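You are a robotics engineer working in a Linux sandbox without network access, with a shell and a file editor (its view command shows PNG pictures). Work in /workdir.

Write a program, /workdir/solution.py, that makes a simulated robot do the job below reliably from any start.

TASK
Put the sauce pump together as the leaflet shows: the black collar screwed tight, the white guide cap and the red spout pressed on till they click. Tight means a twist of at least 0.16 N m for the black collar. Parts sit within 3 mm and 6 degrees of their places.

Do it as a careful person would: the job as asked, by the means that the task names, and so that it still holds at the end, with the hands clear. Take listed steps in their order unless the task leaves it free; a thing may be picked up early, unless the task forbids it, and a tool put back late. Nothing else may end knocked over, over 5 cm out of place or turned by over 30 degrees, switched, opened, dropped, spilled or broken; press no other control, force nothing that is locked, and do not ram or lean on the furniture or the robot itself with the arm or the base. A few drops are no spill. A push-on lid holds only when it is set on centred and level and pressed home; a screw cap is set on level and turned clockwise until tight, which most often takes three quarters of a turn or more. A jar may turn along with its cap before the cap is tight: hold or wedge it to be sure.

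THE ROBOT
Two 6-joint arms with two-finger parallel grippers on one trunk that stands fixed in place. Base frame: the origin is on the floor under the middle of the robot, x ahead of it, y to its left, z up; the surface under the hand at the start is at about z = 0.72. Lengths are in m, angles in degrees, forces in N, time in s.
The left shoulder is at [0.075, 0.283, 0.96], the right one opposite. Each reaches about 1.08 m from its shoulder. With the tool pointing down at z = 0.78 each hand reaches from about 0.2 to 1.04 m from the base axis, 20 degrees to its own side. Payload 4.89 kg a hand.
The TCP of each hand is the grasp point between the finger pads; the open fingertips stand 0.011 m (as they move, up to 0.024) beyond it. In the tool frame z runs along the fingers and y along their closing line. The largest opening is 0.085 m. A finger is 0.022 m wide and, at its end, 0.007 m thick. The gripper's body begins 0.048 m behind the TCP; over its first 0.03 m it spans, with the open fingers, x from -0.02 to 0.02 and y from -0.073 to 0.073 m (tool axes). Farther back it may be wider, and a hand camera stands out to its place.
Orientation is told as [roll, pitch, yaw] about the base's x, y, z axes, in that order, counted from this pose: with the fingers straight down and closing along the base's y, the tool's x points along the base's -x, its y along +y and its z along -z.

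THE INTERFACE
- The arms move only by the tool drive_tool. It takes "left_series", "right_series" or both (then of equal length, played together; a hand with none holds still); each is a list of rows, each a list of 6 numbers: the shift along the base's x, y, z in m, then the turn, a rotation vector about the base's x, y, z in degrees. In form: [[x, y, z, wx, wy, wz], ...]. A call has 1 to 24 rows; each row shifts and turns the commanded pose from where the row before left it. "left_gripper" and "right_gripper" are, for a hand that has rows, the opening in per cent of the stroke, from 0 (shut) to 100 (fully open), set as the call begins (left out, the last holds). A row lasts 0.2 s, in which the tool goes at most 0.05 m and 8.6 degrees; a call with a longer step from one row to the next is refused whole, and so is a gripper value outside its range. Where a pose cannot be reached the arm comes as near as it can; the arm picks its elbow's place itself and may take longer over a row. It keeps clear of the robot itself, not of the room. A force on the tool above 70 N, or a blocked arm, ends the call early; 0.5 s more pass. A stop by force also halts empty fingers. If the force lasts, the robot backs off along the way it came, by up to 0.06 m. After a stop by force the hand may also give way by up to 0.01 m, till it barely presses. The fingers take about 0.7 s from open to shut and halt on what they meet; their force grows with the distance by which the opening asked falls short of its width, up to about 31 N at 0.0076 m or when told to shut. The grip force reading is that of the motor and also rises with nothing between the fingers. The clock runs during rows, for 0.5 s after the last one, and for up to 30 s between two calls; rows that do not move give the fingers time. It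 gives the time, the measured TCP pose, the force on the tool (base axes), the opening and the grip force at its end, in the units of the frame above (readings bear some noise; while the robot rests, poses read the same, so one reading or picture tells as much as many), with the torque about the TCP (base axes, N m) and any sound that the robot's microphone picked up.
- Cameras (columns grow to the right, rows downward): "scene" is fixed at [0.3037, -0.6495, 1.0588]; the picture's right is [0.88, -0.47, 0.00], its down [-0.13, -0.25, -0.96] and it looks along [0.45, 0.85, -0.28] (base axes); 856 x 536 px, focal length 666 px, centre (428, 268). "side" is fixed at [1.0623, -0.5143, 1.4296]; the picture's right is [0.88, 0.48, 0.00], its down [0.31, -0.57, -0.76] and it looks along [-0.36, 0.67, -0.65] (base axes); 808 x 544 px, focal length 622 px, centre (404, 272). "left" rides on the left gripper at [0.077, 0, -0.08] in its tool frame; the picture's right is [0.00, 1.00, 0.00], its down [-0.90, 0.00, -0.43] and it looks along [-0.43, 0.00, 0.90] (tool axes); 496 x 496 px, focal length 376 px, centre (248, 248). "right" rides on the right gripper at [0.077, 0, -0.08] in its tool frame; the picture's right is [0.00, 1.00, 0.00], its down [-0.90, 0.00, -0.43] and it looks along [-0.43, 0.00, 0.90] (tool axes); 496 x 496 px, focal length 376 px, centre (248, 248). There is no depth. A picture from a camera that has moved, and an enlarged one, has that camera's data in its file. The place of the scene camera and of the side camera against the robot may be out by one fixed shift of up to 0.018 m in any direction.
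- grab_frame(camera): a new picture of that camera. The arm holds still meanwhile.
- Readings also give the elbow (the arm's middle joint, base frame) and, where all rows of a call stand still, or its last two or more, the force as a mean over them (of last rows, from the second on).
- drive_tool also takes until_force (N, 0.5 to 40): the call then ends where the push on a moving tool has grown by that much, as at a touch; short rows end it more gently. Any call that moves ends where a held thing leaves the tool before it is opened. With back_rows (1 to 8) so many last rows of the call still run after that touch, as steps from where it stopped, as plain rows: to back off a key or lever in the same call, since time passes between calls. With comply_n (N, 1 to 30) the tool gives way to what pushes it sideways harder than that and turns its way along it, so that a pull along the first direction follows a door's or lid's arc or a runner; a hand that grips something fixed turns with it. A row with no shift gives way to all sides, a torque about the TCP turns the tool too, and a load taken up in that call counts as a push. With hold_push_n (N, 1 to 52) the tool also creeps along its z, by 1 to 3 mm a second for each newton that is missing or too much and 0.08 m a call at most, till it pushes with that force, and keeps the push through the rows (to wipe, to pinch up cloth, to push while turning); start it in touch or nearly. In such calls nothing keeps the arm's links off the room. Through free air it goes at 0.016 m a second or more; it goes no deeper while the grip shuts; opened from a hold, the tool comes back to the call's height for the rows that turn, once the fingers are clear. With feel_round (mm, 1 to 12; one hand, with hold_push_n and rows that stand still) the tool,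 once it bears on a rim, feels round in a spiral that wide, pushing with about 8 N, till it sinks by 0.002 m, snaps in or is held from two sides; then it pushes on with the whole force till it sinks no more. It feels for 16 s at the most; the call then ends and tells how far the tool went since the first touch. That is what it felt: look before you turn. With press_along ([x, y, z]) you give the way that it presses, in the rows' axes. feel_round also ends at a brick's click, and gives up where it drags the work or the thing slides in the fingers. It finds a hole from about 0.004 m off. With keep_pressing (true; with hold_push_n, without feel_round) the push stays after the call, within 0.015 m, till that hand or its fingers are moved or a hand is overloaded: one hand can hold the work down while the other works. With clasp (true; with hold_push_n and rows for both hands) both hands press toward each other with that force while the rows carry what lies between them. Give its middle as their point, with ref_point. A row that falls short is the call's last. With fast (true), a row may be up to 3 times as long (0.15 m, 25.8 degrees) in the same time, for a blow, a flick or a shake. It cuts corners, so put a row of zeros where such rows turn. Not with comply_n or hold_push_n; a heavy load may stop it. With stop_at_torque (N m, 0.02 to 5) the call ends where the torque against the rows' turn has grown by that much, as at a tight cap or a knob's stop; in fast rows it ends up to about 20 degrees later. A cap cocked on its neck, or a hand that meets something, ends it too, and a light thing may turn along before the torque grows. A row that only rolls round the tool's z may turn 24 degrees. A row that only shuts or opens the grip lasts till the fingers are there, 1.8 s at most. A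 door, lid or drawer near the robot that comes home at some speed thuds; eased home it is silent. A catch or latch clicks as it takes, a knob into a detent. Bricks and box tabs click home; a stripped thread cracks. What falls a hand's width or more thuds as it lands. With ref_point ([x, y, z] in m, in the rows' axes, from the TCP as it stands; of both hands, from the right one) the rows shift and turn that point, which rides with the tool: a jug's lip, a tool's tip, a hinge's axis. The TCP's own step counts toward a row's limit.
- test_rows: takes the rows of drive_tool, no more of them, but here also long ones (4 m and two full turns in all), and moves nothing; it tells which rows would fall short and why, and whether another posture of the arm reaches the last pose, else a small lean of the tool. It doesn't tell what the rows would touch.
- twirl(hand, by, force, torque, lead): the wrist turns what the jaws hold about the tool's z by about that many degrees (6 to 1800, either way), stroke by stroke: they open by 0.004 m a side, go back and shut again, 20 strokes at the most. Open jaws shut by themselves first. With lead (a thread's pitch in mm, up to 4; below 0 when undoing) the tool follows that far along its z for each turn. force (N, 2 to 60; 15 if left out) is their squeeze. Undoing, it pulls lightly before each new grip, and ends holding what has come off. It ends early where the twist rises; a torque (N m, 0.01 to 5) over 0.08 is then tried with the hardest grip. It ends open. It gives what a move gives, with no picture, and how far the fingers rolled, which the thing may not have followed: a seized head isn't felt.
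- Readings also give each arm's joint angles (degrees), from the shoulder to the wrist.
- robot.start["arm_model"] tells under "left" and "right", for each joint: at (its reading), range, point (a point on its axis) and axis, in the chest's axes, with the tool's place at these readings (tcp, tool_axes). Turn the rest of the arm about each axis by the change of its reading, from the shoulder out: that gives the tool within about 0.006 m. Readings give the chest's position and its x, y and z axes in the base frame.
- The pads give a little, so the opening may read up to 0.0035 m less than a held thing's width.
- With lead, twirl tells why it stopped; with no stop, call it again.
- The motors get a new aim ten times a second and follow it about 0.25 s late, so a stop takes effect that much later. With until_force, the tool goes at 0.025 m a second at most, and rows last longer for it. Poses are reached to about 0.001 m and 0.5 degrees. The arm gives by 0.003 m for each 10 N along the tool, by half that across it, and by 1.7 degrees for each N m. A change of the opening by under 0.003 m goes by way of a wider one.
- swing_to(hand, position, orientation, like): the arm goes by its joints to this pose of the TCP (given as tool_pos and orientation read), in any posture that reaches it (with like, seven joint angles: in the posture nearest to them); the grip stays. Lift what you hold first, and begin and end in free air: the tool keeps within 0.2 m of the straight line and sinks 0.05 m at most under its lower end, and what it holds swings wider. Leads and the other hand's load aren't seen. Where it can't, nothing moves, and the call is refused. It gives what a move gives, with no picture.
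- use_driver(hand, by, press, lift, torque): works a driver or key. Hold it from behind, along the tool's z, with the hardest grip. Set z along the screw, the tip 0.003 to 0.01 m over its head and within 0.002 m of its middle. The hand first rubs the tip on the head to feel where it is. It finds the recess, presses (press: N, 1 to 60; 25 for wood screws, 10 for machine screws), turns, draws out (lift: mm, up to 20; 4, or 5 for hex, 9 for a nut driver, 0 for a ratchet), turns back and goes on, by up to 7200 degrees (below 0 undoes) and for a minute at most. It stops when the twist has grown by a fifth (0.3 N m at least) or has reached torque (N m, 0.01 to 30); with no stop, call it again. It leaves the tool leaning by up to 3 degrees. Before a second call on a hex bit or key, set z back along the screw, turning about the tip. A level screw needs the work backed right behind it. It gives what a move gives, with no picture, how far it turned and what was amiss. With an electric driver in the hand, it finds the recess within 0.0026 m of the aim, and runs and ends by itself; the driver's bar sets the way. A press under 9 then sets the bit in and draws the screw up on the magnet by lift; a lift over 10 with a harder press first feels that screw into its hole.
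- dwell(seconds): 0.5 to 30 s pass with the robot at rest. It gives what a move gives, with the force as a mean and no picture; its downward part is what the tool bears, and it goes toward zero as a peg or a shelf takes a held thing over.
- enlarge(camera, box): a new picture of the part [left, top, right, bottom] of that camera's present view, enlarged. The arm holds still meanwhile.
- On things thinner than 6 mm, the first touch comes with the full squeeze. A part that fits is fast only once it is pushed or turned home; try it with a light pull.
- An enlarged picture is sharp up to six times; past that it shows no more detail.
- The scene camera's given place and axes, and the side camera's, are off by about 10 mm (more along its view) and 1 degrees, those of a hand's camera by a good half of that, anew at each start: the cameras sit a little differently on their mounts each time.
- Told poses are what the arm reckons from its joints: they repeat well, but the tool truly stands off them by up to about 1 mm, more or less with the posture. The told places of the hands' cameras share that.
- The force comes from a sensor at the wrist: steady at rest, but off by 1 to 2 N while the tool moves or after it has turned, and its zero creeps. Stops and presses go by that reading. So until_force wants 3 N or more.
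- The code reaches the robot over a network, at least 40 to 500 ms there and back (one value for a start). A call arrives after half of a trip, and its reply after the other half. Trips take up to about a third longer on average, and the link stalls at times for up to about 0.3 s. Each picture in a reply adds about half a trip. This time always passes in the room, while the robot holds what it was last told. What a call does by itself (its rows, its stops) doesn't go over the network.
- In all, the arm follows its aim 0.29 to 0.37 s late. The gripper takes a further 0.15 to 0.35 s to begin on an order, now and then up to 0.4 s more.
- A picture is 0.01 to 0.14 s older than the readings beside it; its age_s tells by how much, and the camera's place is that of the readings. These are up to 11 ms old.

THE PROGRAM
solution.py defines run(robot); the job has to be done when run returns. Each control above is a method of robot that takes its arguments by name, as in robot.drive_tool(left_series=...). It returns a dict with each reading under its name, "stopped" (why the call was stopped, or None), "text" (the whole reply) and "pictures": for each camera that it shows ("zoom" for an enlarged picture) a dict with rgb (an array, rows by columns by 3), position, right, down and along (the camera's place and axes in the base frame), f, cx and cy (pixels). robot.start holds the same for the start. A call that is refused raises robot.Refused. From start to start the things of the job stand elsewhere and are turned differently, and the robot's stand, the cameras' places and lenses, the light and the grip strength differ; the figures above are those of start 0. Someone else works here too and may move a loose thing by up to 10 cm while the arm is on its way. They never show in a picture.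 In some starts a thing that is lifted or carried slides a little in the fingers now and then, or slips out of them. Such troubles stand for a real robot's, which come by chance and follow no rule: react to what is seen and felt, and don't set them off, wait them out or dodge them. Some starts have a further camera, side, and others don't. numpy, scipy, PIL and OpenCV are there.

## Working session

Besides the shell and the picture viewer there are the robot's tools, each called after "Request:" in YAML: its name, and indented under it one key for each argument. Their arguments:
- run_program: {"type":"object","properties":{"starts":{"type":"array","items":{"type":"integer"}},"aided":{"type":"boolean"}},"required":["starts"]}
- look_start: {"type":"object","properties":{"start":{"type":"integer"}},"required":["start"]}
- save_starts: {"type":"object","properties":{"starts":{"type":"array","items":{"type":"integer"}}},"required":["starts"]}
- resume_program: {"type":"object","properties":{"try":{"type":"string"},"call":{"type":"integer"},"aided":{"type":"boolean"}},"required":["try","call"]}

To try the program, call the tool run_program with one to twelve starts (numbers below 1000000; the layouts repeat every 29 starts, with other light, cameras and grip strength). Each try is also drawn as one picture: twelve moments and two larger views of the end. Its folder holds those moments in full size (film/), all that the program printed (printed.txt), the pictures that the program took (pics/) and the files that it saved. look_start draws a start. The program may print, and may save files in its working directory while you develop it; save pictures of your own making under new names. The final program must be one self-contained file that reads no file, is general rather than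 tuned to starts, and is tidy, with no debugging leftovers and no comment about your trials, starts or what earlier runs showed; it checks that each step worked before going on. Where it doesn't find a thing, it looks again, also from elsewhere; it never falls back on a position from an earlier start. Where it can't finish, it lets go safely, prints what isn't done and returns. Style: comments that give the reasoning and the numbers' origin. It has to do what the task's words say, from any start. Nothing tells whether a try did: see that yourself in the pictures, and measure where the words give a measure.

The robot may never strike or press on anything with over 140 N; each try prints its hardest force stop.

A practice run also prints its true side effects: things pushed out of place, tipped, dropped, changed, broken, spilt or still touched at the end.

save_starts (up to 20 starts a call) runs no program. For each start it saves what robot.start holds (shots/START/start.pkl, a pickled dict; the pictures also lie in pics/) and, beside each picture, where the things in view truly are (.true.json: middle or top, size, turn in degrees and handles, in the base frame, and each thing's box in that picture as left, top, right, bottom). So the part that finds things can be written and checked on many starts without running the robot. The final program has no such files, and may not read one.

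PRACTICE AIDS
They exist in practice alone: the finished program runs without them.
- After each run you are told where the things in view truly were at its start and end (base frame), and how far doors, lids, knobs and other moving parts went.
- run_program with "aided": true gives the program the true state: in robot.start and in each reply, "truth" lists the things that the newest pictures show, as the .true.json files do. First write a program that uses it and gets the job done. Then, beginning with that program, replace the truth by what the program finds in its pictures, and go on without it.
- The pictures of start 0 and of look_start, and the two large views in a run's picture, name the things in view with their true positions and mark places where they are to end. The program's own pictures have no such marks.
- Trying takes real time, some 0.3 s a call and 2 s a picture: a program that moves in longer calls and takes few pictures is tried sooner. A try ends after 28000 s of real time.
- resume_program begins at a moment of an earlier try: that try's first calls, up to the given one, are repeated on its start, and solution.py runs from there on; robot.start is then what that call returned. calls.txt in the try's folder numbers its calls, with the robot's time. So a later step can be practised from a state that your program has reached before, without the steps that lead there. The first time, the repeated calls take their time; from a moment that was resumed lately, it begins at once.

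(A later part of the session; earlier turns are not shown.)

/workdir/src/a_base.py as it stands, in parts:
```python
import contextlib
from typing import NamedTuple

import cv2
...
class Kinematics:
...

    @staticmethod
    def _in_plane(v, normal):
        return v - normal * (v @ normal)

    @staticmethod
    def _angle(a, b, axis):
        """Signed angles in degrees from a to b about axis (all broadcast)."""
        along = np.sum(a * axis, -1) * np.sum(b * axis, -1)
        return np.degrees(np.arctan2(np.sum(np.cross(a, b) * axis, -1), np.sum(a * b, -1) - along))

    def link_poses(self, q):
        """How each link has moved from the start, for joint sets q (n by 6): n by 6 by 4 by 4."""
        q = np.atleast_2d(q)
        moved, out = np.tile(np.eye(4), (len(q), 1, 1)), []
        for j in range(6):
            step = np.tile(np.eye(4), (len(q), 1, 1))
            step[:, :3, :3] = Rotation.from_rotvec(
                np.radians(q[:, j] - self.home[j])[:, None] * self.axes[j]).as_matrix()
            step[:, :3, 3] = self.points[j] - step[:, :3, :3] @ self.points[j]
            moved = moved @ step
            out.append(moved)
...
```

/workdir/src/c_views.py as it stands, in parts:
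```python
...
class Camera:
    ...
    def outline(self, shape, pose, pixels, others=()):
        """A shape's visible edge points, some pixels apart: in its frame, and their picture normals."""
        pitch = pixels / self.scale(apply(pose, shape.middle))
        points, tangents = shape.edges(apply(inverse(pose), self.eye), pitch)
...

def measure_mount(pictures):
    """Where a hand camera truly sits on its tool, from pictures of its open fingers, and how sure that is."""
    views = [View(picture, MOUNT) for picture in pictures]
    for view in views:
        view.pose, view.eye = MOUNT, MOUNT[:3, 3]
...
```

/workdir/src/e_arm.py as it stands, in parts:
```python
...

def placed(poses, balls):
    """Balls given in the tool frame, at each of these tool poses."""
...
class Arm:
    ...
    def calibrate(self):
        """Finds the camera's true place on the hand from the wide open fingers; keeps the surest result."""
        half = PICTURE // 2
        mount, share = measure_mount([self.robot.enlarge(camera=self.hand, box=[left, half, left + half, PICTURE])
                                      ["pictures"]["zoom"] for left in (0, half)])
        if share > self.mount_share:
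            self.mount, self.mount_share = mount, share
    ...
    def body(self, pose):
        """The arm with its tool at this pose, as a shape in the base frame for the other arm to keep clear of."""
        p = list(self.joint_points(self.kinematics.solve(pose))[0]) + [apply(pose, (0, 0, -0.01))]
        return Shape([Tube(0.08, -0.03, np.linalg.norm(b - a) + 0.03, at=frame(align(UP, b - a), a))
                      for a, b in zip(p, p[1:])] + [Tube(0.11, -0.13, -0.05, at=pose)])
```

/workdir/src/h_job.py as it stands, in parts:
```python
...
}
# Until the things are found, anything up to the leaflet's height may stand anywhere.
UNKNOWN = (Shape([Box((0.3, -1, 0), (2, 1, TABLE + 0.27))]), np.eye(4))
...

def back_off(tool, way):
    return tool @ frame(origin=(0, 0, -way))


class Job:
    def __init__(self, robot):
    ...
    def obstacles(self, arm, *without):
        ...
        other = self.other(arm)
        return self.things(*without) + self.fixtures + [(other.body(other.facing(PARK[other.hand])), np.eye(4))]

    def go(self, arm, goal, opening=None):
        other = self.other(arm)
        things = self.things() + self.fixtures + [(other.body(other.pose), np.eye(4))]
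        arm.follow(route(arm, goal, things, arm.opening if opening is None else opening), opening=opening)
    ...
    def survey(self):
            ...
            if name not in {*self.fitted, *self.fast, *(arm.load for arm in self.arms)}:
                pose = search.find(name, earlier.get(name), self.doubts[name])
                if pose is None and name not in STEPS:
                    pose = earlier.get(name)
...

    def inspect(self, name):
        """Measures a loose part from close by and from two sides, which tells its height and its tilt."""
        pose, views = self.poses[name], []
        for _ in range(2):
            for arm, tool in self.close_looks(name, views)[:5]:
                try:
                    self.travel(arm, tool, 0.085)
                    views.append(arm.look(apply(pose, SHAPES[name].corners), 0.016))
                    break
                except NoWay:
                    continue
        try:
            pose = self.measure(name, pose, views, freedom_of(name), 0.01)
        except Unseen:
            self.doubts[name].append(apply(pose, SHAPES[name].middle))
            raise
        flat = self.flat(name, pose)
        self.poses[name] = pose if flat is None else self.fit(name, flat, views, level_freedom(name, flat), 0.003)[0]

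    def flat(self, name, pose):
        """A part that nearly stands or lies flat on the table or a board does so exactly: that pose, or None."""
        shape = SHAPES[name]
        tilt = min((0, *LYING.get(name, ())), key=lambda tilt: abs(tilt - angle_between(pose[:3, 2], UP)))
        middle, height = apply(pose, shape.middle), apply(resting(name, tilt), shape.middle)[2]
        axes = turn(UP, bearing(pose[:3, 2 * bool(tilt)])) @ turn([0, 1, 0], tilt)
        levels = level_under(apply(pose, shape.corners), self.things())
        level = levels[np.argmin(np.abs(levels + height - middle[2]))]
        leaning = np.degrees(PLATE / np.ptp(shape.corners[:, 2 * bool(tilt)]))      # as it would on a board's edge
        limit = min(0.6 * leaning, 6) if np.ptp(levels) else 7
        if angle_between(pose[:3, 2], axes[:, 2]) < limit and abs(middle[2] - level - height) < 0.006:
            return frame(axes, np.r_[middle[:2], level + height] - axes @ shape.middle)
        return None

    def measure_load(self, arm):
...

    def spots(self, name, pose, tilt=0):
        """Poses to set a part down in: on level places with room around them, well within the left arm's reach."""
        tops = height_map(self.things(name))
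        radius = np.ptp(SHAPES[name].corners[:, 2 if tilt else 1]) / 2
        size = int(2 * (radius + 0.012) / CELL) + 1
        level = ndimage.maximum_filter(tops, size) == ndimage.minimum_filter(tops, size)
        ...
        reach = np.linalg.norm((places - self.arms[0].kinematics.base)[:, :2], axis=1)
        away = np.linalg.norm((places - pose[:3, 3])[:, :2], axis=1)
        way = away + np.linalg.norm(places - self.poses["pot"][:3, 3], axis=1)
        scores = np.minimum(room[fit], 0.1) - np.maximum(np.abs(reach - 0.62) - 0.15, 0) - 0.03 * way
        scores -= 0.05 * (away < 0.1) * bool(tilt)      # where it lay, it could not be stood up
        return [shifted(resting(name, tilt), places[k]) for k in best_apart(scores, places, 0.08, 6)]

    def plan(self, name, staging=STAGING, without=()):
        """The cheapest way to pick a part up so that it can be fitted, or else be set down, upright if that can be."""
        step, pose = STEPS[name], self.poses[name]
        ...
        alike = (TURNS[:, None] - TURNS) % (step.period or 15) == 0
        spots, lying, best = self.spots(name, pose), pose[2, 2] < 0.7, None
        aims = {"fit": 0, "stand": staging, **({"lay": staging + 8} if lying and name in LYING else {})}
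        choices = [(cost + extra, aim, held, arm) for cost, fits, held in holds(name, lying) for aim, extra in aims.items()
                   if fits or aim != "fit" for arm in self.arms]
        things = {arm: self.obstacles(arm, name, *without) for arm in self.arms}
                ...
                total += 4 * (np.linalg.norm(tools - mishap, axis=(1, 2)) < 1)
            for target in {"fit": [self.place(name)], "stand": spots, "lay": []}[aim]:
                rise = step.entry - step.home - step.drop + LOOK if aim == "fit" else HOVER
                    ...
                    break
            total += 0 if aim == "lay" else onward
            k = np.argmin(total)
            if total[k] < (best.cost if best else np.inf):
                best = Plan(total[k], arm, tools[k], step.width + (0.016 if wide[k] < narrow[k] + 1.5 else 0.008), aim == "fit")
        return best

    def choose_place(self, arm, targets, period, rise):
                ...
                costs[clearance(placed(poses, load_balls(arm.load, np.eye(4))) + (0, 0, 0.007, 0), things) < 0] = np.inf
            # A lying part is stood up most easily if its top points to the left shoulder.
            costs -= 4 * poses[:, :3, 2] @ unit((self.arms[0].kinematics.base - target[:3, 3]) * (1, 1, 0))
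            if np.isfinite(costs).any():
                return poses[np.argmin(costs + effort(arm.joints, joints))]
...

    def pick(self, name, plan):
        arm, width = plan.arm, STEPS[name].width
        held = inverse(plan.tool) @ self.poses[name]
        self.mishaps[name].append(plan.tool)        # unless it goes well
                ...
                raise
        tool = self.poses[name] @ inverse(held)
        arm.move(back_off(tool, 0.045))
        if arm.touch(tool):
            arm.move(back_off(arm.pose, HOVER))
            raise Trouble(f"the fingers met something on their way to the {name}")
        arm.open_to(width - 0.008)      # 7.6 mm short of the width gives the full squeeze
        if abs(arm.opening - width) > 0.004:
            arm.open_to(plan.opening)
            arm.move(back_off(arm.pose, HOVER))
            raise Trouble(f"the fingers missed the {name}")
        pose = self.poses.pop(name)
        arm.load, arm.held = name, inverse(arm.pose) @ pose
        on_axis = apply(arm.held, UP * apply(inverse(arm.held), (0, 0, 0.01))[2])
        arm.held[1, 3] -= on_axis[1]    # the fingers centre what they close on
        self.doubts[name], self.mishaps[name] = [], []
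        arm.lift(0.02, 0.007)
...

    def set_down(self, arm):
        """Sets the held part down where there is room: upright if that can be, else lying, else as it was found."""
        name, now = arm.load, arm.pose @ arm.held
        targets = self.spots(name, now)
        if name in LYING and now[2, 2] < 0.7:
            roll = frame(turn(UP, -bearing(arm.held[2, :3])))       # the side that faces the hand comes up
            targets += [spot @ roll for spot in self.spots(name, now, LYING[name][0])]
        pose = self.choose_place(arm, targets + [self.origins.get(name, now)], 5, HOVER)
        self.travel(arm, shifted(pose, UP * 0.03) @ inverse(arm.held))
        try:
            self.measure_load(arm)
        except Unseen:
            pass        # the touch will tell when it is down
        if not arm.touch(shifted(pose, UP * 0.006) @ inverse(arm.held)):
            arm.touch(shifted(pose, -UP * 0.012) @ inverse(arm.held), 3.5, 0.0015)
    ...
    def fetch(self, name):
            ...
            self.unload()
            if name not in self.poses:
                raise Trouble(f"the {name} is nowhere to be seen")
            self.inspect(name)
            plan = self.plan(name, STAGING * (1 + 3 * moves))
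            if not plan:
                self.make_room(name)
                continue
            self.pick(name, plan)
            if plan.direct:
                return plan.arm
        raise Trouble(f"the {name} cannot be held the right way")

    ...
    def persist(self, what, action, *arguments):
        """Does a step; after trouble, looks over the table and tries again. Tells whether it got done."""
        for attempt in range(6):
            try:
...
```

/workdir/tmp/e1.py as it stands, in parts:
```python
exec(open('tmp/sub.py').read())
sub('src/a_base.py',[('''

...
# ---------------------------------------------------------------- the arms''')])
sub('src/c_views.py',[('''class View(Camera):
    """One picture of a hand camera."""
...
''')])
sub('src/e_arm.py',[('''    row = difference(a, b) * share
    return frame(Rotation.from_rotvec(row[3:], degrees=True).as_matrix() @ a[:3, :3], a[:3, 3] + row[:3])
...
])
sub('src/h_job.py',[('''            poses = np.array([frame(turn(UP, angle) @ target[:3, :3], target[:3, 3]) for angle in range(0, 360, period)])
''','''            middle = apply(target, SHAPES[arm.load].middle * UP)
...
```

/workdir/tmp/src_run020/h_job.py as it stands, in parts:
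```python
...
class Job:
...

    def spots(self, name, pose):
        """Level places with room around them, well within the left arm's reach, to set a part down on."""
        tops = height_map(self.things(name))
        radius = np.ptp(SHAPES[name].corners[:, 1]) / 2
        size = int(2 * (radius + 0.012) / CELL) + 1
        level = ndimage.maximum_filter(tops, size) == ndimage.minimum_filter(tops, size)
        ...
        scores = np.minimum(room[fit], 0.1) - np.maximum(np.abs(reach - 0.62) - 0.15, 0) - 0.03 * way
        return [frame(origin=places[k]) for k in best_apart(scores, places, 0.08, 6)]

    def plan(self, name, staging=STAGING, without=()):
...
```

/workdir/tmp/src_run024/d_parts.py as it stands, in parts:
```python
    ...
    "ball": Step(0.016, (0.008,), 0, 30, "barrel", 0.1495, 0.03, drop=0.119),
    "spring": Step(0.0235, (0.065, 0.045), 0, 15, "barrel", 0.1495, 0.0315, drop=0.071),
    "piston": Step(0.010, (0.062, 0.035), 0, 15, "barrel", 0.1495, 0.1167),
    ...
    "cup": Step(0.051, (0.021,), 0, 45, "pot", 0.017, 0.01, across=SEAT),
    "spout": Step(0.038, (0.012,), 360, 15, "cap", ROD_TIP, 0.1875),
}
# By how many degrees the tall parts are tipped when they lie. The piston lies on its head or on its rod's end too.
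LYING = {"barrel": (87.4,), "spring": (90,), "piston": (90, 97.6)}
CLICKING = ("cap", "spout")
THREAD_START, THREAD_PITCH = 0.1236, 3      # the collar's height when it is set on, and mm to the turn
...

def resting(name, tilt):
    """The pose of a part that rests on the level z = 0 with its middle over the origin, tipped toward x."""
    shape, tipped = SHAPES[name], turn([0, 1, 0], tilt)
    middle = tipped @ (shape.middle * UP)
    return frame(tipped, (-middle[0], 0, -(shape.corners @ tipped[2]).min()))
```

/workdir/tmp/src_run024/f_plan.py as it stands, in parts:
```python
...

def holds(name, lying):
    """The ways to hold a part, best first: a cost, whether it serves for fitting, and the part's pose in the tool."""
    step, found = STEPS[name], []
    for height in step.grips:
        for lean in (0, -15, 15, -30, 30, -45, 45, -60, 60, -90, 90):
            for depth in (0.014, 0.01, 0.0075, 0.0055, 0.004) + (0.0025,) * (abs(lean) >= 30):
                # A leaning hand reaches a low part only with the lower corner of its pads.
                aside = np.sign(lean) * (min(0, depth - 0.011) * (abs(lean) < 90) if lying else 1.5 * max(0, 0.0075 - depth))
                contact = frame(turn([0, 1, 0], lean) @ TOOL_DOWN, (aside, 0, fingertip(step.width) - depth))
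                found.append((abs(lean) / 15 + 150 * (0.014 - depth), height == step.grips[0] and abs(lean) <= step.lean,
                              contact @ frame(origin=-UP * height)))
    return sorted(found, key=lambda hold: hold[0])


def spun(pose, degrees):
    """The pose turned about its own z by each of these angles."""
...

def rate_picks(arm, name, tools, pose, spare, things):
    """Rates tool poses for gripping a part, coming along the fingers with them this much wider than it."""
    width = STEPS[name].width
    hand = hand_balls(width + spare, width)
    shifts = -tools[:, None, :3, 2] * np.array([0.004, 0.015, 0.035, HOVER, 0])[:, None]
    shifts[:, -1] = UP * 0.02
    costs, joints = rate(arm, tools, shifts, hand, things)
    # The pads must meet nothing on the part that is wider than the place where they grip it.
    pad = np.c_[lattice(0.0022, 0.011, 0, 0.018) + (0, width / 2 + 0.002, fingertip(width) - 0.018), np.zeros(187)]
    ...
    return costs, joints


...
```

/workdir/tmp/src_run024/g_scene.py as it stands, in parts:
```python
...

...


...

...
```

```bash
cd /workdir; export OMP_NUM_THREADS=1 OPENBLAS_NUM_THREADS=1; cat > tmp/e2.py <<'E'
exec(open('tmp/sub.py').read())
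sub('src/c_views.py',[('''def measure_mount(pictures):
    """Where a hand camera truly sits on its tool, from pictures of its open fingers, and how sure that is."""
    views = [View(picture, MOUNT) for picture in pictures]
''','''def measure_mount(views):
    """Where a hand camera truly sits on its tool, from views of its open fingers, and how sure that is."""
''')])
sub('src/d_parts.py',[
('''    "spring": Step(0.0235, (0.065, 0.045),''','''    "spring": Step(0.0235, (0.065, 0.04),'''),
('''    "spout": Step(0.038, (0.012,),''','''    "spout": Step(0.038, (0.012, 0.003),'''),
('''# By how many degrees the tall parts are tipped when they lie. The piston lies on its head or on its rod's end too.
LYING = {"barrel": (87.4,), "spring": (90,), "piston": (90, 97.6)}
''','''# How else a part can come to rest, as follows from its shape: by how many degrees it is tipped, and
# toward which of its sides. The spring and the ring are the same either way up.
TIPPED = {"barrel": [(87.4, 0)], "collar": [(90, 0), (180, 0)], "spring": [(90, 0)], "piston": [(90, 0), (97.6, 0)],
          "cap": [(90, 0), (180, 0)], "ring": [(90, 0)], "cup": [(90, 0), (180, 0)],
          "spout": [(90, 82), (90, -82), (176, 0)]}
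TWO_SIDED = ("collar", "cap", "cup", "spout")
'''),
('''def resting(name, tilt):
    """The pose of a part that rests on the level z = 0 with its middle over the origin, tipped toward x."""
    shape, tipped = SHAPES[name], turn([0, 1, 0], tilt)
    middle = tipped @ (shape.middle * UP)
    return frame(tipped, (-middle[0], 0, -(shape.corners @ tipped[2]).min()))
''','''def resting(name, axes):
    """The pose of a part with these axes that rests on the level z = 0, with the middle of its axis over the origin."""
    middle = axes @ (SHAPES[name].middle * UP)
    return frame(axes, (-middle[0], -middle[1], -(SHAPES[name].corners @ axes[2]).min()))


def rests(name):
    """The poses in which a part can rest, upright first."""
    return [resting(name, turn([0, 1, 0], tilt) @ turn(UP, -side)) for tilt, side in [(0, 0)] + TIPPED.get(name, [])]
''')])
sub('src/e_arm.py',[
('''def placed(poses, balls):''','''def hand_solids(opening, tool):
    """The same hand as solids, with room for its fingers to open a little."""
    w, tip = opening / 2, fingertip(opening)
    return ([Box((-0.011, s * w, tip), (0.011, s * (w + 0.012), tip - 0.04), tool) for s in (-1, 1)]
            + [Box((-0.018, -w - 0.038, tip - 0.037), (0.018, w + 0.038, -0.1), tool),
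               Box((-0.021, -0.073, -0.048), (0.021, 0.073, -0.1), tool),
               Box((-0.065, -0.03, -0.062), (0.108, 0.03, -0.14), tool), Tube(0.06, -0.26, -0.075, at=tool)])


def placed(poses, balls):'''),
('''        half = PICTURE // 2
        mount, share = measure_mount([self.robot.enlarge(camera=self.hand, box=[left, half, left + half, PICTURE])
                                      ["pictures"]["zoom"] for left in (0, half)])
''','''        half = PICTURE // 2
        replies = [self.robot.enlarge(camera=self.hand, box=[left, half, left + half, PICTURE]) for left in (0, half)]
        mount, share = measure_mount([self.view(reply["pictures"]["zoom"], ()) for reply in replies])
'''),
('''        """The arm with its tool at this pose, as a shape in the base frame for the other arm to keep clear of."""
        p = list(self.joint_points(self.kinematics.solve(pose))[0]) + [apply(pose, (0, 0, -0.01))]
        return Shape([Tube(0.08, -0.03, np.linalg.norm(b - a) + 0.03, at=frame(align(UP, b - a), a))
                      for a, b in zip(p, p[1:])] + [Tube(0.11, -0.13, -0.05, at=pose)])
''','''        """The arm and its load with the tool at this pose, for the other arm to keep clear of: (shape, pose) each."""
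        p = self.joint_points(self.kinematics.solve(pose))[0]
        links = [Tube(0.08, -0.03, np.linalg.norm(b - a) + 0.03, at=frame(align(UP, b - a), a)) for a, b in zip(p, p[1:])]
        load = [(SHAPES[self.load], pose @ self.held)] if self.load else []
        return [(Shape(links + hand_solids(self.opening, pose)), np.eye(4))] + load
''')])
sub('src/f_plan.py',[
('''def holds(name, lying):
    """The ways to hold a part, best first: a cost, whether it serves for fitting, and the part's pose in the tool."""
    step, found = STEPS[name], []
    for height in step.grips:
        for lean in (0, -15, 15, -30, 30, -45, 45, -60, 60, -90, 90):
            for depth in (0.014, 0.01, 0.0075, 0.0055, 0.004) + (0.0025,) * (abs(lean) >= 30):
                # A leaning hand reaches a low part only with the lower corner of its pads.
                aside = np.sign(lean) * (min(0, depth - 0.011) * (abs(lean) < 90) if lying else 1.5 * max(0, 0.0075 - depth))
                contact = frame(turn([0, 1, 0], lean) @ TOOL_DOWN, (aside, 0, fingertip(step.width) - depth))
                found.append((abs(lean) / 15 + 150 * (0.014 - depth), height == step.grips[0] and abs(lean) <= step.lean,
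                              contact @ frame(origin=-UP * height)))
    return sorted(found, key=lambda hold: hold[0])
''','''def holds(name, tilt):
    """The ways to hold a part that is tipped by so many degrees, best first.

    Each is a cost, whether it serves for fitting, and the part's pose in the tool frame."""
    step, lying, found = STEPS[name], 45 < tilt < 135, []
    flips = (0, 180) if lying else (180 * (tilt > 90),)
    for flip, height, lean in itertools.product(flips, step.grips, (0, -15, 15, -30, 30, -45, 45, -60, 60, -90, 90)):
        for depth in (0.014, 0.01, 0.0075, 0.0055, 0.004) + (0.0025,) * (abs(lean) >= 30):
            # A leaning hand reaches a low part only with the lower corner of its pads.
            aside = min(0, depth - 0.011) * (abs(lean) < 90) if lying else 1.5 * max(0, 0.0075 - depth)
            contact = frame(turn([0, 1, 0], lean + flip) @ TOOL_DOWN, (np.sign(lean) * aside, 0, fingertip(step.width) - depth))
            fits = height == step.grips[0] and abs(lean) <= step.lean and not flip
            found.append((abs(lean) / 15 + 150 * (0.014 - depth), fits, contact @ frame(origin=-UP * height)))
    return sorted(found, key=lambda hold: hold[0])
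'''),
('''def rate_picks(arm, name, tools, pose, spare, things):
    """Rates tool poses for gripping a part, coming along the fingers with them this much wider than it."""
    width = STEPS[name].width
    hand = hand_balls(width + spare, width)
    shifts = -tools[:, None, :3, 2] * np.array([0.004, 0.015, 0.035, HOVER, 0])[:, None]
    shifts[:, -1] = UP * 0.02
    costs, joints = rate(arm, tools, shifts, hand, things)
    # The pads must meet nothing on the part that is wider than the place where they grip it.
    pad = np.c_[lattice(0.0022, 0.011, 0, 0.018) + (0, width / 2 + 0.002, fingertip(width) - 0.018), np.zeros(187)]
    if np.isfinite(costs).any():
        costs[clearance(placed(tools, np.vstack([hand, pad, pad * (1, -1, 1, 1)])), [(SHAPES[name], pose)]) < 0.0008] = np.inf
    return costs, joints
''','''def grips_well(name, tools, pose, hand):
    """At which tool poses the hand meets nothing on a part that is wider than the place where the pads grip it."""
    width = STEPS[name].width
    pad = np.c_[lattice(0.0022, 0.011, 0, 0.018) + (0, width / 2 + 0.002, fingertip(width) - 0.018), np.zeros(187)]
    return clearance(placed(tools, np.vstack([hand, pad, pad * (1, -1, 1, 1)])), [(SHAPES[name], pose)]) > 0.0008


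def approach(tools):
    """The shifts from tool poses back along the fingers, and a little up."""
    shifts = -tools[:, None, :3, 2] * np.array([0.004, 0.015, 0.035, HOVER, 0])[:, None]
    shifts[:, -1] = UP * 0.02
    return shifts


def rate_picks(arm, name, tools, pose, spare, things):
    """Rates tool poses for gripping a part, coming along the fingers with them this much wider than it."""
    hand = hand_balls(STEPS[name].width + spare, STEPS[name].width)
    costs, joints = rate(arm, tools, approach(tools), hand, things)
    if np.isfinite(costs).any():
        costs[~grips_well(name, tools, pose, hand)] = np.inf
    return costs, joints


def takings(name, held):
    """Where, in the tool frame of the hand that holds a part, the other one can take it so as to stand it up."""
    width, giver, found = STEPS[name].width, frame(origin=2 * UP), []       # anywhere well over the table
    hand, in_the_way = hand_balls(width + 0.016, width), [(Shape(hand_solids(width, giver)), np.eye(4))]
    for cost, _, hold in holds(name, 0):
        if cost < 3.6 and len(found) < 6:
            tools = spun(giver @ held, TURNS + (0 if STEPS[name].period else bearing(held[0, :3]))) @ inverse(hold)
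            gaps = np.min([clearance(placed(back_off(tools, way), hand), in_the_way) for way in (0, 0.015, 0.035)], 0)
            gaps *= grips_well(name, tools, giver @ held, hand)
            # The two arms may disagree by 2 mm.
            found += [inverse(giver) @ tools[k] for k in np.argsort(-gaps)[:2] if gaps[k] > 0.004]
    return found
'''),
('''def spun(pose, degrees):''','''def back_off(tool, way):
    return tool @ frame(origin=(0, 0, -way))


def spun(pose, degrees):''')])
sub('src/a_base.py',[('import contextlib\n','import contextlib\nimport itertools\n')])
sub('src/g_scene.py',[
('''def postures(name):
    """The ways in which a thing can rest on a level, each with the turns that make it look different."""
    if name not in STEPS:
        return [(frame(turn(UP, angle)), np.arange(0, 180, 5)) for angle in (0, 180)]
    lying = [(resting(name, np.mean(LYING[name])), np.arange(0, 360, 10))] if name in LYING else []
    return [(np.eye(4), np.arange(0, STEPS[name].period or 1, 10))] + lying
''','''def postures(name, upset):
    """The ways in which a thing can rest, each with the turns that make it look different."""
    if name not in STEPS:
        return [(frame(turn(UP, angle)), np.arange(0, 180, 5)) for angle in (0, 180)]
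    return [(pose, np.arange(0, 360 if abs(pose[2, 2]) < 0.5 else STEPS[name].period or 1, 10))
            for pose in rests(name)[:None if upset else 1]]
'''),
('''    def find(self, name, earlier, doubts):
        """The pose that a thing most likely has, or None. Each doubt is a place where a close look failed."""
''','''    def find(self, name, earlier, doubts, upset):
        """The pose that a thing most likely has, or None.

        Each doubt is a place where a close look failed; upset tells whether the thing may have fallen over."""
'''),
('''for posture, turns in postures(name) for''','''for posture, turns in postures(name, upset) for''')])
sub('src/h_job.py',[
('''def back_off(tool, way):
    return tool @ frame(origin=(0, 0, -way))


''',''),
('''# Until the things are found''','''MEETINGS = [(x, y, z) for x in (0.5, 0.62, 0.74) for y in (-0.1, 0.05, 0.2) for z in (0.97, 1.07)]     # of the two hands
# Until the things are found'''),
('''self.fixtures + [(other.body(other.facing(PARK[other.hand])), np.eye(4))]''','''self.fixtures + other.body(other.facing(PARK[other.hand]))'''),
('''self.fixtures + [(other.body(other.pose), np.eye(4))]''','''self.fixtures + other.body(other.pose)'''),
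('''self.doubts[name])
                if pose is None and name not in STEPS''','''self.doubts[name], self.surveys > 1)
                if pose is None and name not in STEPS'''),
('''    def inspect(self, name):
        """Measures a loose part from close by and from two sides, which tells its height and its tilt."""
        pose, views = self.poses[name], []
        for _ in range(2):
            for arm, tool in self.close_looks(name, views)[:5]:
                try:
                    self.travel(arm, tool, 0.085)
                    views.append(arm.look(apply(pose, SHAPES[name].corners), 0.016))
                    break
                except NoWay:
                    continue
        try:
            pose = self.measure(name, pose, views, freedom_of(name), 0.01)
        except Unseen:
            self.doubts[name].append(apply(pose, SHAPES[name].middle))
            raise
        flat = self.flat(name, pose)
        self.poses[name] = pose if flat is None else self.fit(name, flat, views, level_freedom(name, flat), 0.003)[0]

    def flat(self, name, pose):
        """A part that nearly stands or lies flat on the table or a board does so exactly: that pose, or None."""
        shape = SHAPES[name]
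        tilt = min((0, *LYING.get(name, ())), key=lambda tilt: abs(tilt - angle_between(pose[:3, 2], UP)))
        middle, height = apply(pose, shape.middle), apply(resting(name, tilt), shape.middle)[2]
        axes = turn(UP, bearing(pose[:3, 2 * bool(tilt)])) @ turn([0, 1, 0], tilt)
        levels = level_under(apply(pose, shape.corners), self.things())
        level = levels[np.argmin(np.abs(levels + height - middle[2]))]
        leaning = np.degrees(PLATE / np.ptp(shape.corners[:, 2 * bool(tilt)]))      # as it would on a board's edge
        limit = min(0.6 * leaning, 6) if np.ptp(levels) else 7
        if angle_between(pose[:3, 2], axes[:, 2]) < limit and abs(middle[2] - level - height) < 0.006:
            return frame(axes, np.r_[middle[:2], level + height] - axes @ shape.middle)
        return None
''','''    def close_views(self, name, count):
        """Enlarged views of a thing from this many sides."""
        views = []
        for _ in range(count):
            for arm, tool in self.close_looks(name, views)[:5]:
                with contextlib.suppress(NoWay):
                    self.travel(arm, tool, 0.085)
                    views.append(arm.look(apply(self.poses[name], SHAPES[name].corners), 0.016))
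                    break
        return views

    def evidence(self, name, pose, share, views):
        """How much speaks for a fit: the edge points that are borne out, less those that are not."""
        return (share - 0.45) * sum(len(view.outline(SHAPES[name], pose, 4, self.things(name))[0]) for view in views)

    def inspect(self, name):
        """Measures a loose part from close by and from two sides, which tells its height and its tilt."""
        shape, pose, views = SHAPES[name], self.poses[name], self.close_views(name, 2)
        starts = [pose]
        if name in TWO_SIDED and self.surveys > 1:      # a survey hardly tells which way up it has landed
            starts.append(pose @ turned_about(shape.middle, [1, 0, 0], 180))
        fits = [self.fit(name, start, views, freedom_of(name), 0.01) for start in starts]
        found, share = max(fits, key=lambda fit: self.evidence(name, *fit, views))
        if share < SURE[name]:
            self.doubts[name].append(apply(self.poses.pop(name), shape.middle))
            raise Unseen(f"the {name} is not where it was expected")
        flat = self.flat(name, found)
        self.poses[name] = found if flat is None else self.fit(name, flat, views, level_freedom(name, flat), 0.003)[0]

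    def flat(self, name, pose):
        """A part that nearly rests flat on the table or a board does so exactly: that pose, or None."""
        shape, up = SHAPES[name], pose[2, :3]       # the vertical in the part's own axes
        ups = [rest[2, :3] for rest in rests(name)]
        if not STEPS[name].period:                  # a round part may lie on any side
            ups = [turn(UP, bearing(up) - bearing(other)) @ other for other in ups]
        best = min(ups, key=lambda other: angle_between(other, up))
        axes, middle = pose[:3, :3] @ align(best, up), apply(pose, shape.middle)
        height = apply(resting(name, axes), shape.middle)[2]
        levels = level_under(apply(pose, shape.corners), self.things())
        level = levels[np.argmin(np.abs(levels + height - middle[2]))]
        leaning = np.degrees(PLATE / np.ptp(shape.corners @ axes[:2].T, axis=0).max())      # as it would on a board's edge
        limit = min(0.6 * leaning, 6) if np.ptp(levels) else 7
        if angle_between(best, up) < limit and abs(middle[2] - level - height) < 0.006:
            return frame(axes, np.r_[middle[:2], level + height] - axes @ shape.middle)
        return None

    def search_pump(self, name):
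        """Seeks a lost part on the pump's lid and foot plate, where only its edges can give it away."""
        shape, pot, others, views = SHAPES[name], self.poses["pot"], self.things(name), self.close_views("pot", 3)
        tiles = np.vstack([lattice(0.028, 0.028, 0.056) + (SEAT, 0, PLATE + 0.003), lattice(0.028, 0.056, 0.056) + 0.107 * UP])
        shifts, scores, poses = lattice(0.004, 0.012, 0.012) @ pot[:3, :3].T, [], []
        for (posture, turns), tile in itertools.product(postures(name, True), apply(pot, tiles)):
            for angle in turns:
                pose = frame(turn(UP, angle), tile) @ posture
                matches = match_shifts(shape, pose, shifts, views, 0.004, others)
                poses.append(shifted(pose, shifts[np.argmax(matches)]))
                scores.append(matches.max())
        poses = np.array(poses)
        inside = clearance(placed(poses, load_balls(name, np.eye(4))), others) < -0.005
        places = poses[:, :3, :] @ np.r_[shape.middle, 1]
        fits = [self.fit(name, poses[k], views, freedom_of(name), 0.008)
                for k in best_apart(np.where(inside, -np.inf, scores), places, 0.01, 6)]
        pose, share = max(fits, key=lambda fit: fit[1], default=(None, 0))
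        if share < SURE[name] + 0.1:
            raise Unseen(f"the {name} is nowhere to be seen")
        self.poses[name] = pose

    def locate(self, name):
        """Measures a loose part where the survey has shown it, or else seeks it on the pump if it has been dropped."""
        try:
            if name not in self.poses:
                raise Unseen(f"the {name} is nowhere to be seen")
            self.inspect(name)
        except Unseen:
            if name not in self.origins or "lid" not in self.fitted:
                raise
            self.search_pump(name)
            self.inspect(name)
'''),
('''    def spots(self, name, pose, tilt=0):
        """Poses to set a part down in: on level places with room around them, well within the left arm's reach."""
        tops = height_map(self.things(name))
        radius = np.ptp(SHAPES[name].corners[:, 2 if tilt else 1]) / 2
''','''    def spots(self, name, pose):
        """Poses to stand a part in: on level places with room around them, well within the left arm's reach."""
        tops = height_map(self.things(name))
        radius = np.ptp(SHAPES[name].corners[:, 1]) / 2
'''),
('''        away = np.linalg.norm((places - pose[:3, 3])[:, :2], axis=1)
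        way = away + np.linalg.norm(places - self.poses["pot"][:3, 3], axis=1)
''','''        way = sum(np.linalg.norm((places - end[:3, 3])[:, :2], axis=1) for end in (pose, self.poses["pot"]))
'''),
('''        scores -= 0.05 * (away < 0.1) * bool(tilt)      # where it lay, it could not be stood up
        return [shifted(resting(name, tilt), places[k]) for k in best_apart(scores, places, 0.08, 6)]
''','''        return [frame(origin=places[k]) for k in best_apart(scores, places, 0.08, 6)]
'''),
('''        """The cheapest way to pick a part up so that it can be fitted, or else be set down, upright if that can be."""''',
'''        """The cheapest way to pick a part up so that it can be fitted, or stood up, or passed to the other hand."""'''),
('''        spots, lying, best = self.spots(name, pose), pose[2, 2] < 0.7, None
        aims = {"fit": 0, "stand": staging, **({"lay": staging + 8} if lying and name in LYING else {})}
        choices = [(cost + extra, aim, held, arm) for cost, fits, held in holds(name, lying) for aim, extra in aims.items()
''','''        spots, tilt, best = self.spots(name, pose), angle_between(pose[:3, 2], UP), None
        aims = {"fit": 0, "stand": staging, **({"pass": staging + 6} if tilt > 45 else {})}
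        choices = [(cost + extra, aim, held, arm) for cost, fits, held in holds(name, tilt) for aim, extra in aims.items()
'''),
('''"stand": spots, "lay": []}[aim]:''','''"stand": spots, "pass": []}[aim]:'''),
('''            total += 0 if aim == "lay" else onward
            k = np.argmin(total)
            if total[k] < (best.cost if best else np.inf):
                best = Plan(total[k], arm, tools[k], step.width + (0.016 if wide[k] < narrow[k] + 1.5 else 0.008), aim == "fit")
''','''            total += 0 if aim == "pass" else onward
            for k in np.argsort(total):
                if total[k] < (best.cost if best else np.inf) and (aim != "pass" or takings(name, inverse(tools[k]) @ pose)):
                    opening = step.width + (0.016 if wide[k] < narrow[k] + 1.5 else 0.008)
                    best = Plan(total[k], arm, tools[k], opening, aim == "fit")
'''),
('''            # A lying part is stood up most easily if its top points to the left shoulder.
            costs -= 4 * poses[:, :3, 2] @ unit((self.arms[0].kinematics.base - target[:3, 3]) * (1, 1, 0))
''',''),
('''    def pick(self, name, plan):
        arm, width = plan.arm, STEPS[name].width
        held''','''    @staticmethod
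    def grasp(arm, name, pose, tool):
        """Takes the open hand the last way to the part at this pose, and shuts it."""
        width, opening = STEPS[name].width, arm.opening
        arm.move(back_off(tool, 0.045))
        if arm.touch(tool):
            arm.move(back_off(arm.pose, HOVER))
            raise Trouble(f"the fingers met something on their way to the {name}")
        arm.open_to(width - 0.008)      # 7.6 mm short of the width gives the full squeeze
        if abs(arm.opening - width) > 0.004:
            arm.open_to(opening)
            arm.move(back_off(arm.pose, HOVER))
            raise Trouble(f"the fingers missed the {name}")
        arm.load, arm.held = name, inverse(arm.pose) @ pose
        on_axis = apply(arm.held, UP * apply(inverse(arm.held), (0, 0, 0.01))[2])
        arm.held[1, 3] -= on_axis[1]    # the fingers centre what they close on

    def pick(self, name, plan):
        arm = plan.arm
        held'''),
('''        tool = self.poses[name] @ inverse(held)
        arm.move(back_off(tool, 0.045))
        if arm.touch(tool):
            arm.move(back_off(arm.pose, HOVER))
            raise Trouble(f"the fingers met something on their way to the {name}")
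        arm.open_to(width - 0.008)      # 7.6 mm short of the width gives the full squeeze
        if abs(arm.opening - width) > 0.004:
            arm.open_to(plan.opening)
            arm.move(back_off(arm.pose, HOVER))
            raise Trouble(f"the fingers missed the {name}")
        pose = self.poses.pop(name)
        arm.load, arm.held = name, inverse(arm.pose) @ pose
        on_axis = apply(arm.held, UP * apply(inverse(arm.held), (0, 0, 0.01))[2])
        arm.held[1, 3] -= on_axis[1]    # the fingers centre what they close on
''','''        self.grasp(arm, name, self.poses[name], self.poses[name] @ inverse(held))
        pose = self.poses.pop(name)
'''),
('''    def set_down(self, arm):
        """Sets the held part down where there is room: upright if that can be, else lying, else as it was found."""
        name, now = arm.load, arm.pose @ arm.held
        targets = self.spots(name, now)
        if name in LYING and now[2, 2] < 0.7:
            roll = frame(turn(UP, -bearing(arm.held[2, :3])))       # the side that faces the hand comes up
            targets += [spot @ roll for spot in self.spots(name, now, LYING[name][0])]
        pose = self.choose_place(arm, targets + [self.origins.get(name, now)], 5, HOVER)
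        self.travel(arm, shifted(pose, UP * 0.03) @ inverse(arm.held))
        try:
            self.measure_load(arm)
        except Unseen:
            pass        # the touch will tell when it is down
''','''    def meeting(self, giver):
        """Tool poses for the hand that holds a part and for the parked one that is to take it."""
        taker, width, options = self.other(giver), STEPS[giver.load].width, []
        things, hand = self.things() + self.fixtures, hand_balls(width + 0.016)
        gives = np.array([frame(axes, place) for axes in Rotation.random(300, 0).as_matrix() for place in MEETINGS])
        costs, joints = rate(giver, gives, approach(gives), hand, things, reserve=4)
        gives, costs = gives[np.isfinite(costs)], (costs + effort(giver.joints, joints))[np.isfinite(costs)]
        for rank, taking in enumerate(takings(giver.load, giver.held)):
            takes = gives @ taking
            total, joints = rate(taker, takes, approach(takes), hand, things, reserve=4)
            total += costs + effort(taker.joints, joints) + rank / 4
            options += [(total[k], gives[k], takes[k]) for k in np.argsort(total)[:4] if np.isfinite(total[k])]
        for _, give, take in sorted(options, key=lambda option: option[0]):
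            with contextlib.suppress(NoWay):
                route(giver, give, things + taker.body(taker.pose), width)
                route(taker, back_off(take, HOVER + 0.02), things + giver.body(give), width + 0.016)
                return give, take
        raise NoWay(f"the hands cannot meet with the {giver.load}")

    def hand_over(self, giver):
        """Passes the held part to the other hand, which takes it from its top."""
        taker, name = self.other(giver), giver.load
        self.park(taker)
        give, take = self.meeting(giver)
        self.go(giver, give)
        with contextlib.suppress(Unseen):       # the fingers have 8 mm to spare
            if self.measure_load(giver):
                raise Trouble(f"the {name} has slid in the fingers")
        self.go(taker, back_off(take, HOVER + 0.02), STEPS[name].width + 0.016)
        self.grasp(taker, name, giver.pose @ giver.held, take)
        giver.release(STEPS[name].width + 0.008)
        giver.move(back_off(giver.aim, HOVER + 0.02), 0.015)

    def set_down(self, arm):
        """Sets the held part down: upright where there is room if that can be, else as it was found, else as it is."""
        name, now = arm.load, arm.pose @ arm.held
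        spots = self.spots(name, now)
        try:
            pose = self.choose_place(arm, spots, 5, HOVER)
        except NoWay:
            if arm.held[2, 2] > -0.7:       # it is held from its side or its foot
                with contextlib.suppress(NoWay):
                    self.hand_over(arm)
                    return self.set_down(self.other(arm))
            as_it_is = [spot @ resting(name, TOOL_DOWN @ arm.held[:3, :3]) for spot in spots]
            pose = self.choose_place(arm, [self.origins.get(name, now)] + as_it_is, 5, HOVER)
        self.travel(arm, shifted(pose, UP * 0.03) @ inverse(arm.held))
        with contextlib.suppress(Unseen):       # the touch will tell when it is down
            self.measure_load(arm)
'''),
('''            if name not in self.poses:
                raise Trouble(f"the {name} is nowhere to be seen")
            self.inspect(name)
            plan = self.plan(name, STAGING * (1 + 3 * moves))
            if not plan:
                self.make_room(name)
                continue
            self.pick(name, plan)
            if plan.direct:
                return plan.arm
''','''            self.locate(name)
            plan = self.plan(name, STAGING * (1 + 3 * moves))
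            if not plan:
                self.make_room(name)
                continue
            with contextlib.suppress(NoWay):        # the next plan avoids this grip
                self.pick(name, plan)
                if plan.direct:
                    return plan.arm
'''),
('for attempt in range(6):','for attempt in range(8):'),
])
E
python3 tmp/e2.py; grep -n "LYING\|\.body(" src/*.py; python3 tmp/build.py
```

```text
src/h_job.py:68:        return self.things(*without) + self.fixtures + other.body(other.facing(PARK[other.hand]))
src/h_job.py:72:        things = self.things() + self.fixtures + other.body(other.pose)
src/h_job.py:426:                route(giver, give, things + taker.body(taker.pose), width)
src/h_job.py:427:                route(taker, back_off(take, HOVER + 0.02), things + giver.body(give), width + 0.016)
```

```bash
cd /workdir; export OMP_NUM_THREADS=1 OPENBLAS_NUM_THREADS=1; cat > tmp/e3.py <<'E'
exec(open('tmp/sub.py').read())
sub('src/h_job.py',[('apply(self.poses.pop(name), shape.middle))','apply(pose, shape.middle))')])
sub('tmp/tp.py',[('p=job.poses[n];job.poses[n]=shifted(p,UP*.008)','p=job.poses[n];job.poses[n]=shifted(p,UP*(level_under(p[None,:3,3],job.things())[0]-apply(p,SHAPES[n].corners)[:,2].min()))'),
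("    job.set_down=set_down\n","""    job.set_down=set_down
    def hand_over(arm,f=job.hand_over):
        t=time.time()
        try: f(arm);job.out.append('HO(%.0fs) '%(time.time()-t))
        except NoWay: job.out.append('noHO(%.0fs) '%(time.time()-t));raise
    job.hand_over=hand_over;job.evidence=lambda *a:0
""")])
E
python3 tmp/e3.py; cat > tmp/t40.py <<'E'
import sys
A=sys.argv[1:];sys.argv=sys.argv[:1]
exec(open('tmp/tp.py').read())
import copy
s=int(A[0]);job=fake(s);job.fixtures=[TRUNK,*job.search.room(job.poses['leaflet'])];P=dict(job.poses);rng=np.random.default_rng(s)
for n in A[1:] or TIPPED:
  for rest in rests(n)[1:]:
    job.poses=dict(P);job.out=[];job.cur=n;job.mishaps[n]=[];job.origins={}
    for arm in job.arms: arm.load=None;arm.follow([arm.facing(PARK[arm.hand])],.085)
    tops=height_map(job.things(n));free=(ndimage.distance_transform_edt(tops==0)*CELL>SHAPES[n].extent+.02)&(ndimage.distance_transform_edt(job.table)*CELL>.06)
    c=CELLS[free];c=c[np.linalg.norm(c-P['pot'][:2,3],axis=1)<.35];c=c[rng.integers(len(c))]
    job.poses[n]=frame(turn(UP,rng.uniform(0,360)),np.r_[c,TABLE])@rest;t=time.time()
    try: job.fetch(n);r='ok'
    except Trouble as e: r='FAIL %s'%e
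    print(s,n,round(angle_between(rest[:3,2],UP)),c,''.join(job.out),r,'%.0fs'%(time.time()-t),flush=True)
E
(timeout 550 python3 tmp/t40.py 0 > tmp/a.txt 2>&1 &  timeout 550 python3 tmp/t40.py 3 > tmp/b.txt 2>&1; wait); cat tmp/a.txt tmp/b.txt
```

```text
0 barrel 87 [0.62 0.2 ] l30/7 l0/1  ok 10s
0 collar 90 [ 0.95 -0.11]  FAIL no hand can get at the collar 69s
Traceback (most recent call last):
  File "/workdir/src/h_job.py", line 450, in set_down
    pose = self.choose_place(arm, spots, 5, HOVER)
  File "/workdir/src/h_job.py", line 349, in choose_place
    raise NoWay(f"the {arm.hand} hand cannot put the {arm.load} down")
NoWay: the left hand cannot put the collar down

During handling of the above exception, another exception occurred:

Traceback (most recent call last):
  File "/workdir/tmp/t40.py", line 13, in <module>
    try: job.fetch(n);r='ok'
         ~~~~~~~~~^^^
  File "/workdir/src/h_job.py", line 468, in fetch
    self.unload()
    ~~~~~~~~~~~^^
  File "/workdir/src/h_job.py", line 707, in unload
    self.set_down(arm)
    ~~~~~~~~~~~~~^^^^^
  File "<string>", line 32, in set_down
  File "/workdir/src/h_job.py", line 457, in set_down
    pose = self.choose_place(arm, [self.origins.get(name, now)] + as_it_is, 5, HOVER)
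  File "/workdir/src/h_job.py", line 342, in choose_place
    middle = apply(target, SHAPES[arm.load].middle * UP)
                           ~~~~~~^^^^^^^^^^
KeyError: None
3 barrel 87 [ 1.12 -0.01]  FAIL no hand can get at the barrel 10s
3 collar 90 [0.68 0.13] l150/12 HO(4s) l0/1  ok 22s
3 collar 180 [1.11 0.04]  FAIL no hand can get at the collar 1s
3 spring 90 [ 1.09 -0.01]  FAIL no hand can get at the spring 6s
3 piston 90 [ 1.09 -0.03]  FAIL no hand can get at the piston 5s
3 piston 98 [1.08 0.01]  FAIL no hand can get at the piston 6s
Traceback (most recent call last):
  File "/workdir/src/h_job.py", line 450, in set_down
    pose = self.choose_place(arm, spots, 5, HOVER)
  File "/workdir/src/h_job.py", line 349, in choose_place
    raise NoWay(f"the {arm.hand} hand cannot put the {arm.load} down")
NoWay: the right hand cannot put the cap down

During handling of the above exception, another exception occurred:

Traceback (most recent call last):
  File "/workdir/tmp/t40.py", line 13, in <module>
    try: job.fetch(n);r='ok'
         ~~~~~~~~~^^^
  File "/workdir/src/h_job.py", line 468, in fetch
    self.unload()
    ~~~~~~~~~~~^^
  File "/workdir/src/h_job.py", line 707, in unload
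    self.set_down(arm)
    ~~~~~~~~~~~~~^^^^^
  File "<string>", line 32, in set_down
  File "/workdir/src/h_job.py", line 457, in set_down
    pose = self.choose_place(arm, [self.origins.get(name, now)] + as_it_is, 5, HOVER)
  File "/workdir/src/h_job.py", line 342, in choose_place
    middle = apply(target, SHAPES[arm.load].middle * UP)
                           ~~~~~~^^^^^^^^^^
KeyError: None
```

```bash
cd /workdir; pgrep -af t40; sed -n '/def meeting/,/def hindrances/p' src/h_job.py
```

```text
    def meeting(self, giver):
        """Tool poses for the hand that holds a part and for the parked one that is to take it."""
        taker, width, options = self.other(giver), STEPS[giver.load].width, []
        things, hand = self.things() + self.fixtures, hand_balls(width + 0.016)
        gives = np.array([frame(axes, place) for axes in Rotation.random(300, 0).as_matrix() for place in MEETINGS])
        costs, joints = rate(giver, gives, approach(gives), hand, things, reserve=4)
        gives, costs = gives[np.isfinite(costs)], (costs + effort(giver.joints, joints))[np.isfinite(costs)]
        for rank, taking in enumerate(takings(giver.load, giver.held)):
            takes = gives @ taking
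            total, joints = rate(taker, takes, approach(takes), hand, things, reserve=4)
            total += costs + effort(taker.joints, joints) + rank / 4
            options += [(total[k], gives[k], takes[k]) for k in np.argsort(total)[:4] if np.isfinite(total[k])]
        for _, give, take in sorted(options, key=lambda option: option[0]):
            with contextlib.suppress(NoWay):
                route(giver, give, things + taker.body(taker.pose), width)
                route(taker, back_off(take, HOVER + 0.02), things + giver.body(give), width + 0.016)
                return give, take
        raise NoWay(f"the hands cannot meet with the {giver.load}")

    def hand_over(self, giver):
        """Passes the held part to the other hand, which takes it from its top."""
        taker, name = self.other(giver), giver.load
        self.park(taker)
        give, take = self.meeting(giver)
        self.go(giver, give)
        with contextlib.suppress(Unseen):       # the fingers have 8 mm to spare
            if self.measure_load(giver):
                raise Trouble(f"the {name} has slid in the fingers")
        self.go(taker, back_off(take, HOVER + 0.02), STEPS[name].width + 0.016)
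        self.grasp(taker, name, giver.pose @ giver.held, take)
        giver.release(STEPS[name].width + 0.008)
        giver.move(back_off(giver.aim, HOVER + 0.02), 0.015)

    def set_down(self, arm):
        """Sets the held part down: upright where there is room if that can be, else as it was found, else as it is."""
        name, now = arm.load, arm.pose @ arm.held
        spots = self.spots(name, now)
        try:
            pose = self.choose_place(arm, spots, 5, HOVER)
        except NoWay:
            if arm.held[2, 2] > -0.7:       # it is held from its side or its foot
                with contextlib.suppress(NoWay):
                    self.hand_over(arm)
                    return self.set_down(self.other(arm))
            as_it_is = [spot @ resting(name, TOOL_DOWN @ arm.held[:3, :3]) for spot in spots]
            pose = self.choose_place(arm, [self.origins.get(name, now)] + as_it_is, 5, HOVER)
        self.travel(arm, shifted(pose, UP * 0.03) @ inverse(arm.held))
        with contextlib.suppress(Unseen):       # the touch will tell when it is down
            self.measure_load(arm)
        if not arm.touch(shifted(pose, UP * 0.006) @ inverse(arm.held)):
            arm.touch(shifted(pose, -UP * 0.012) @ inverse(arm.held), 3.5, 0.0015)
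        self.let_go(arm)

    def fetch(self, name):
        """Gets a part into a hand in a grip that serves for fitting it; returns that arm."""
        for moves in range(4):
            self.unload()
            self.locate(name)
            plan = self.plan(name, STAGING * (1 + 3 * moves))
            if not plan:
                self.make_room(name)
                continue
            with contextlib.suppress(NoWay):        # the next plan avoids this grip
                self.pick(name, plan)
                if plan.direct:
                    return plan.arm
        raise Trouble(f"the {name} cannot be held the right way")

    def hindrances(self):
```

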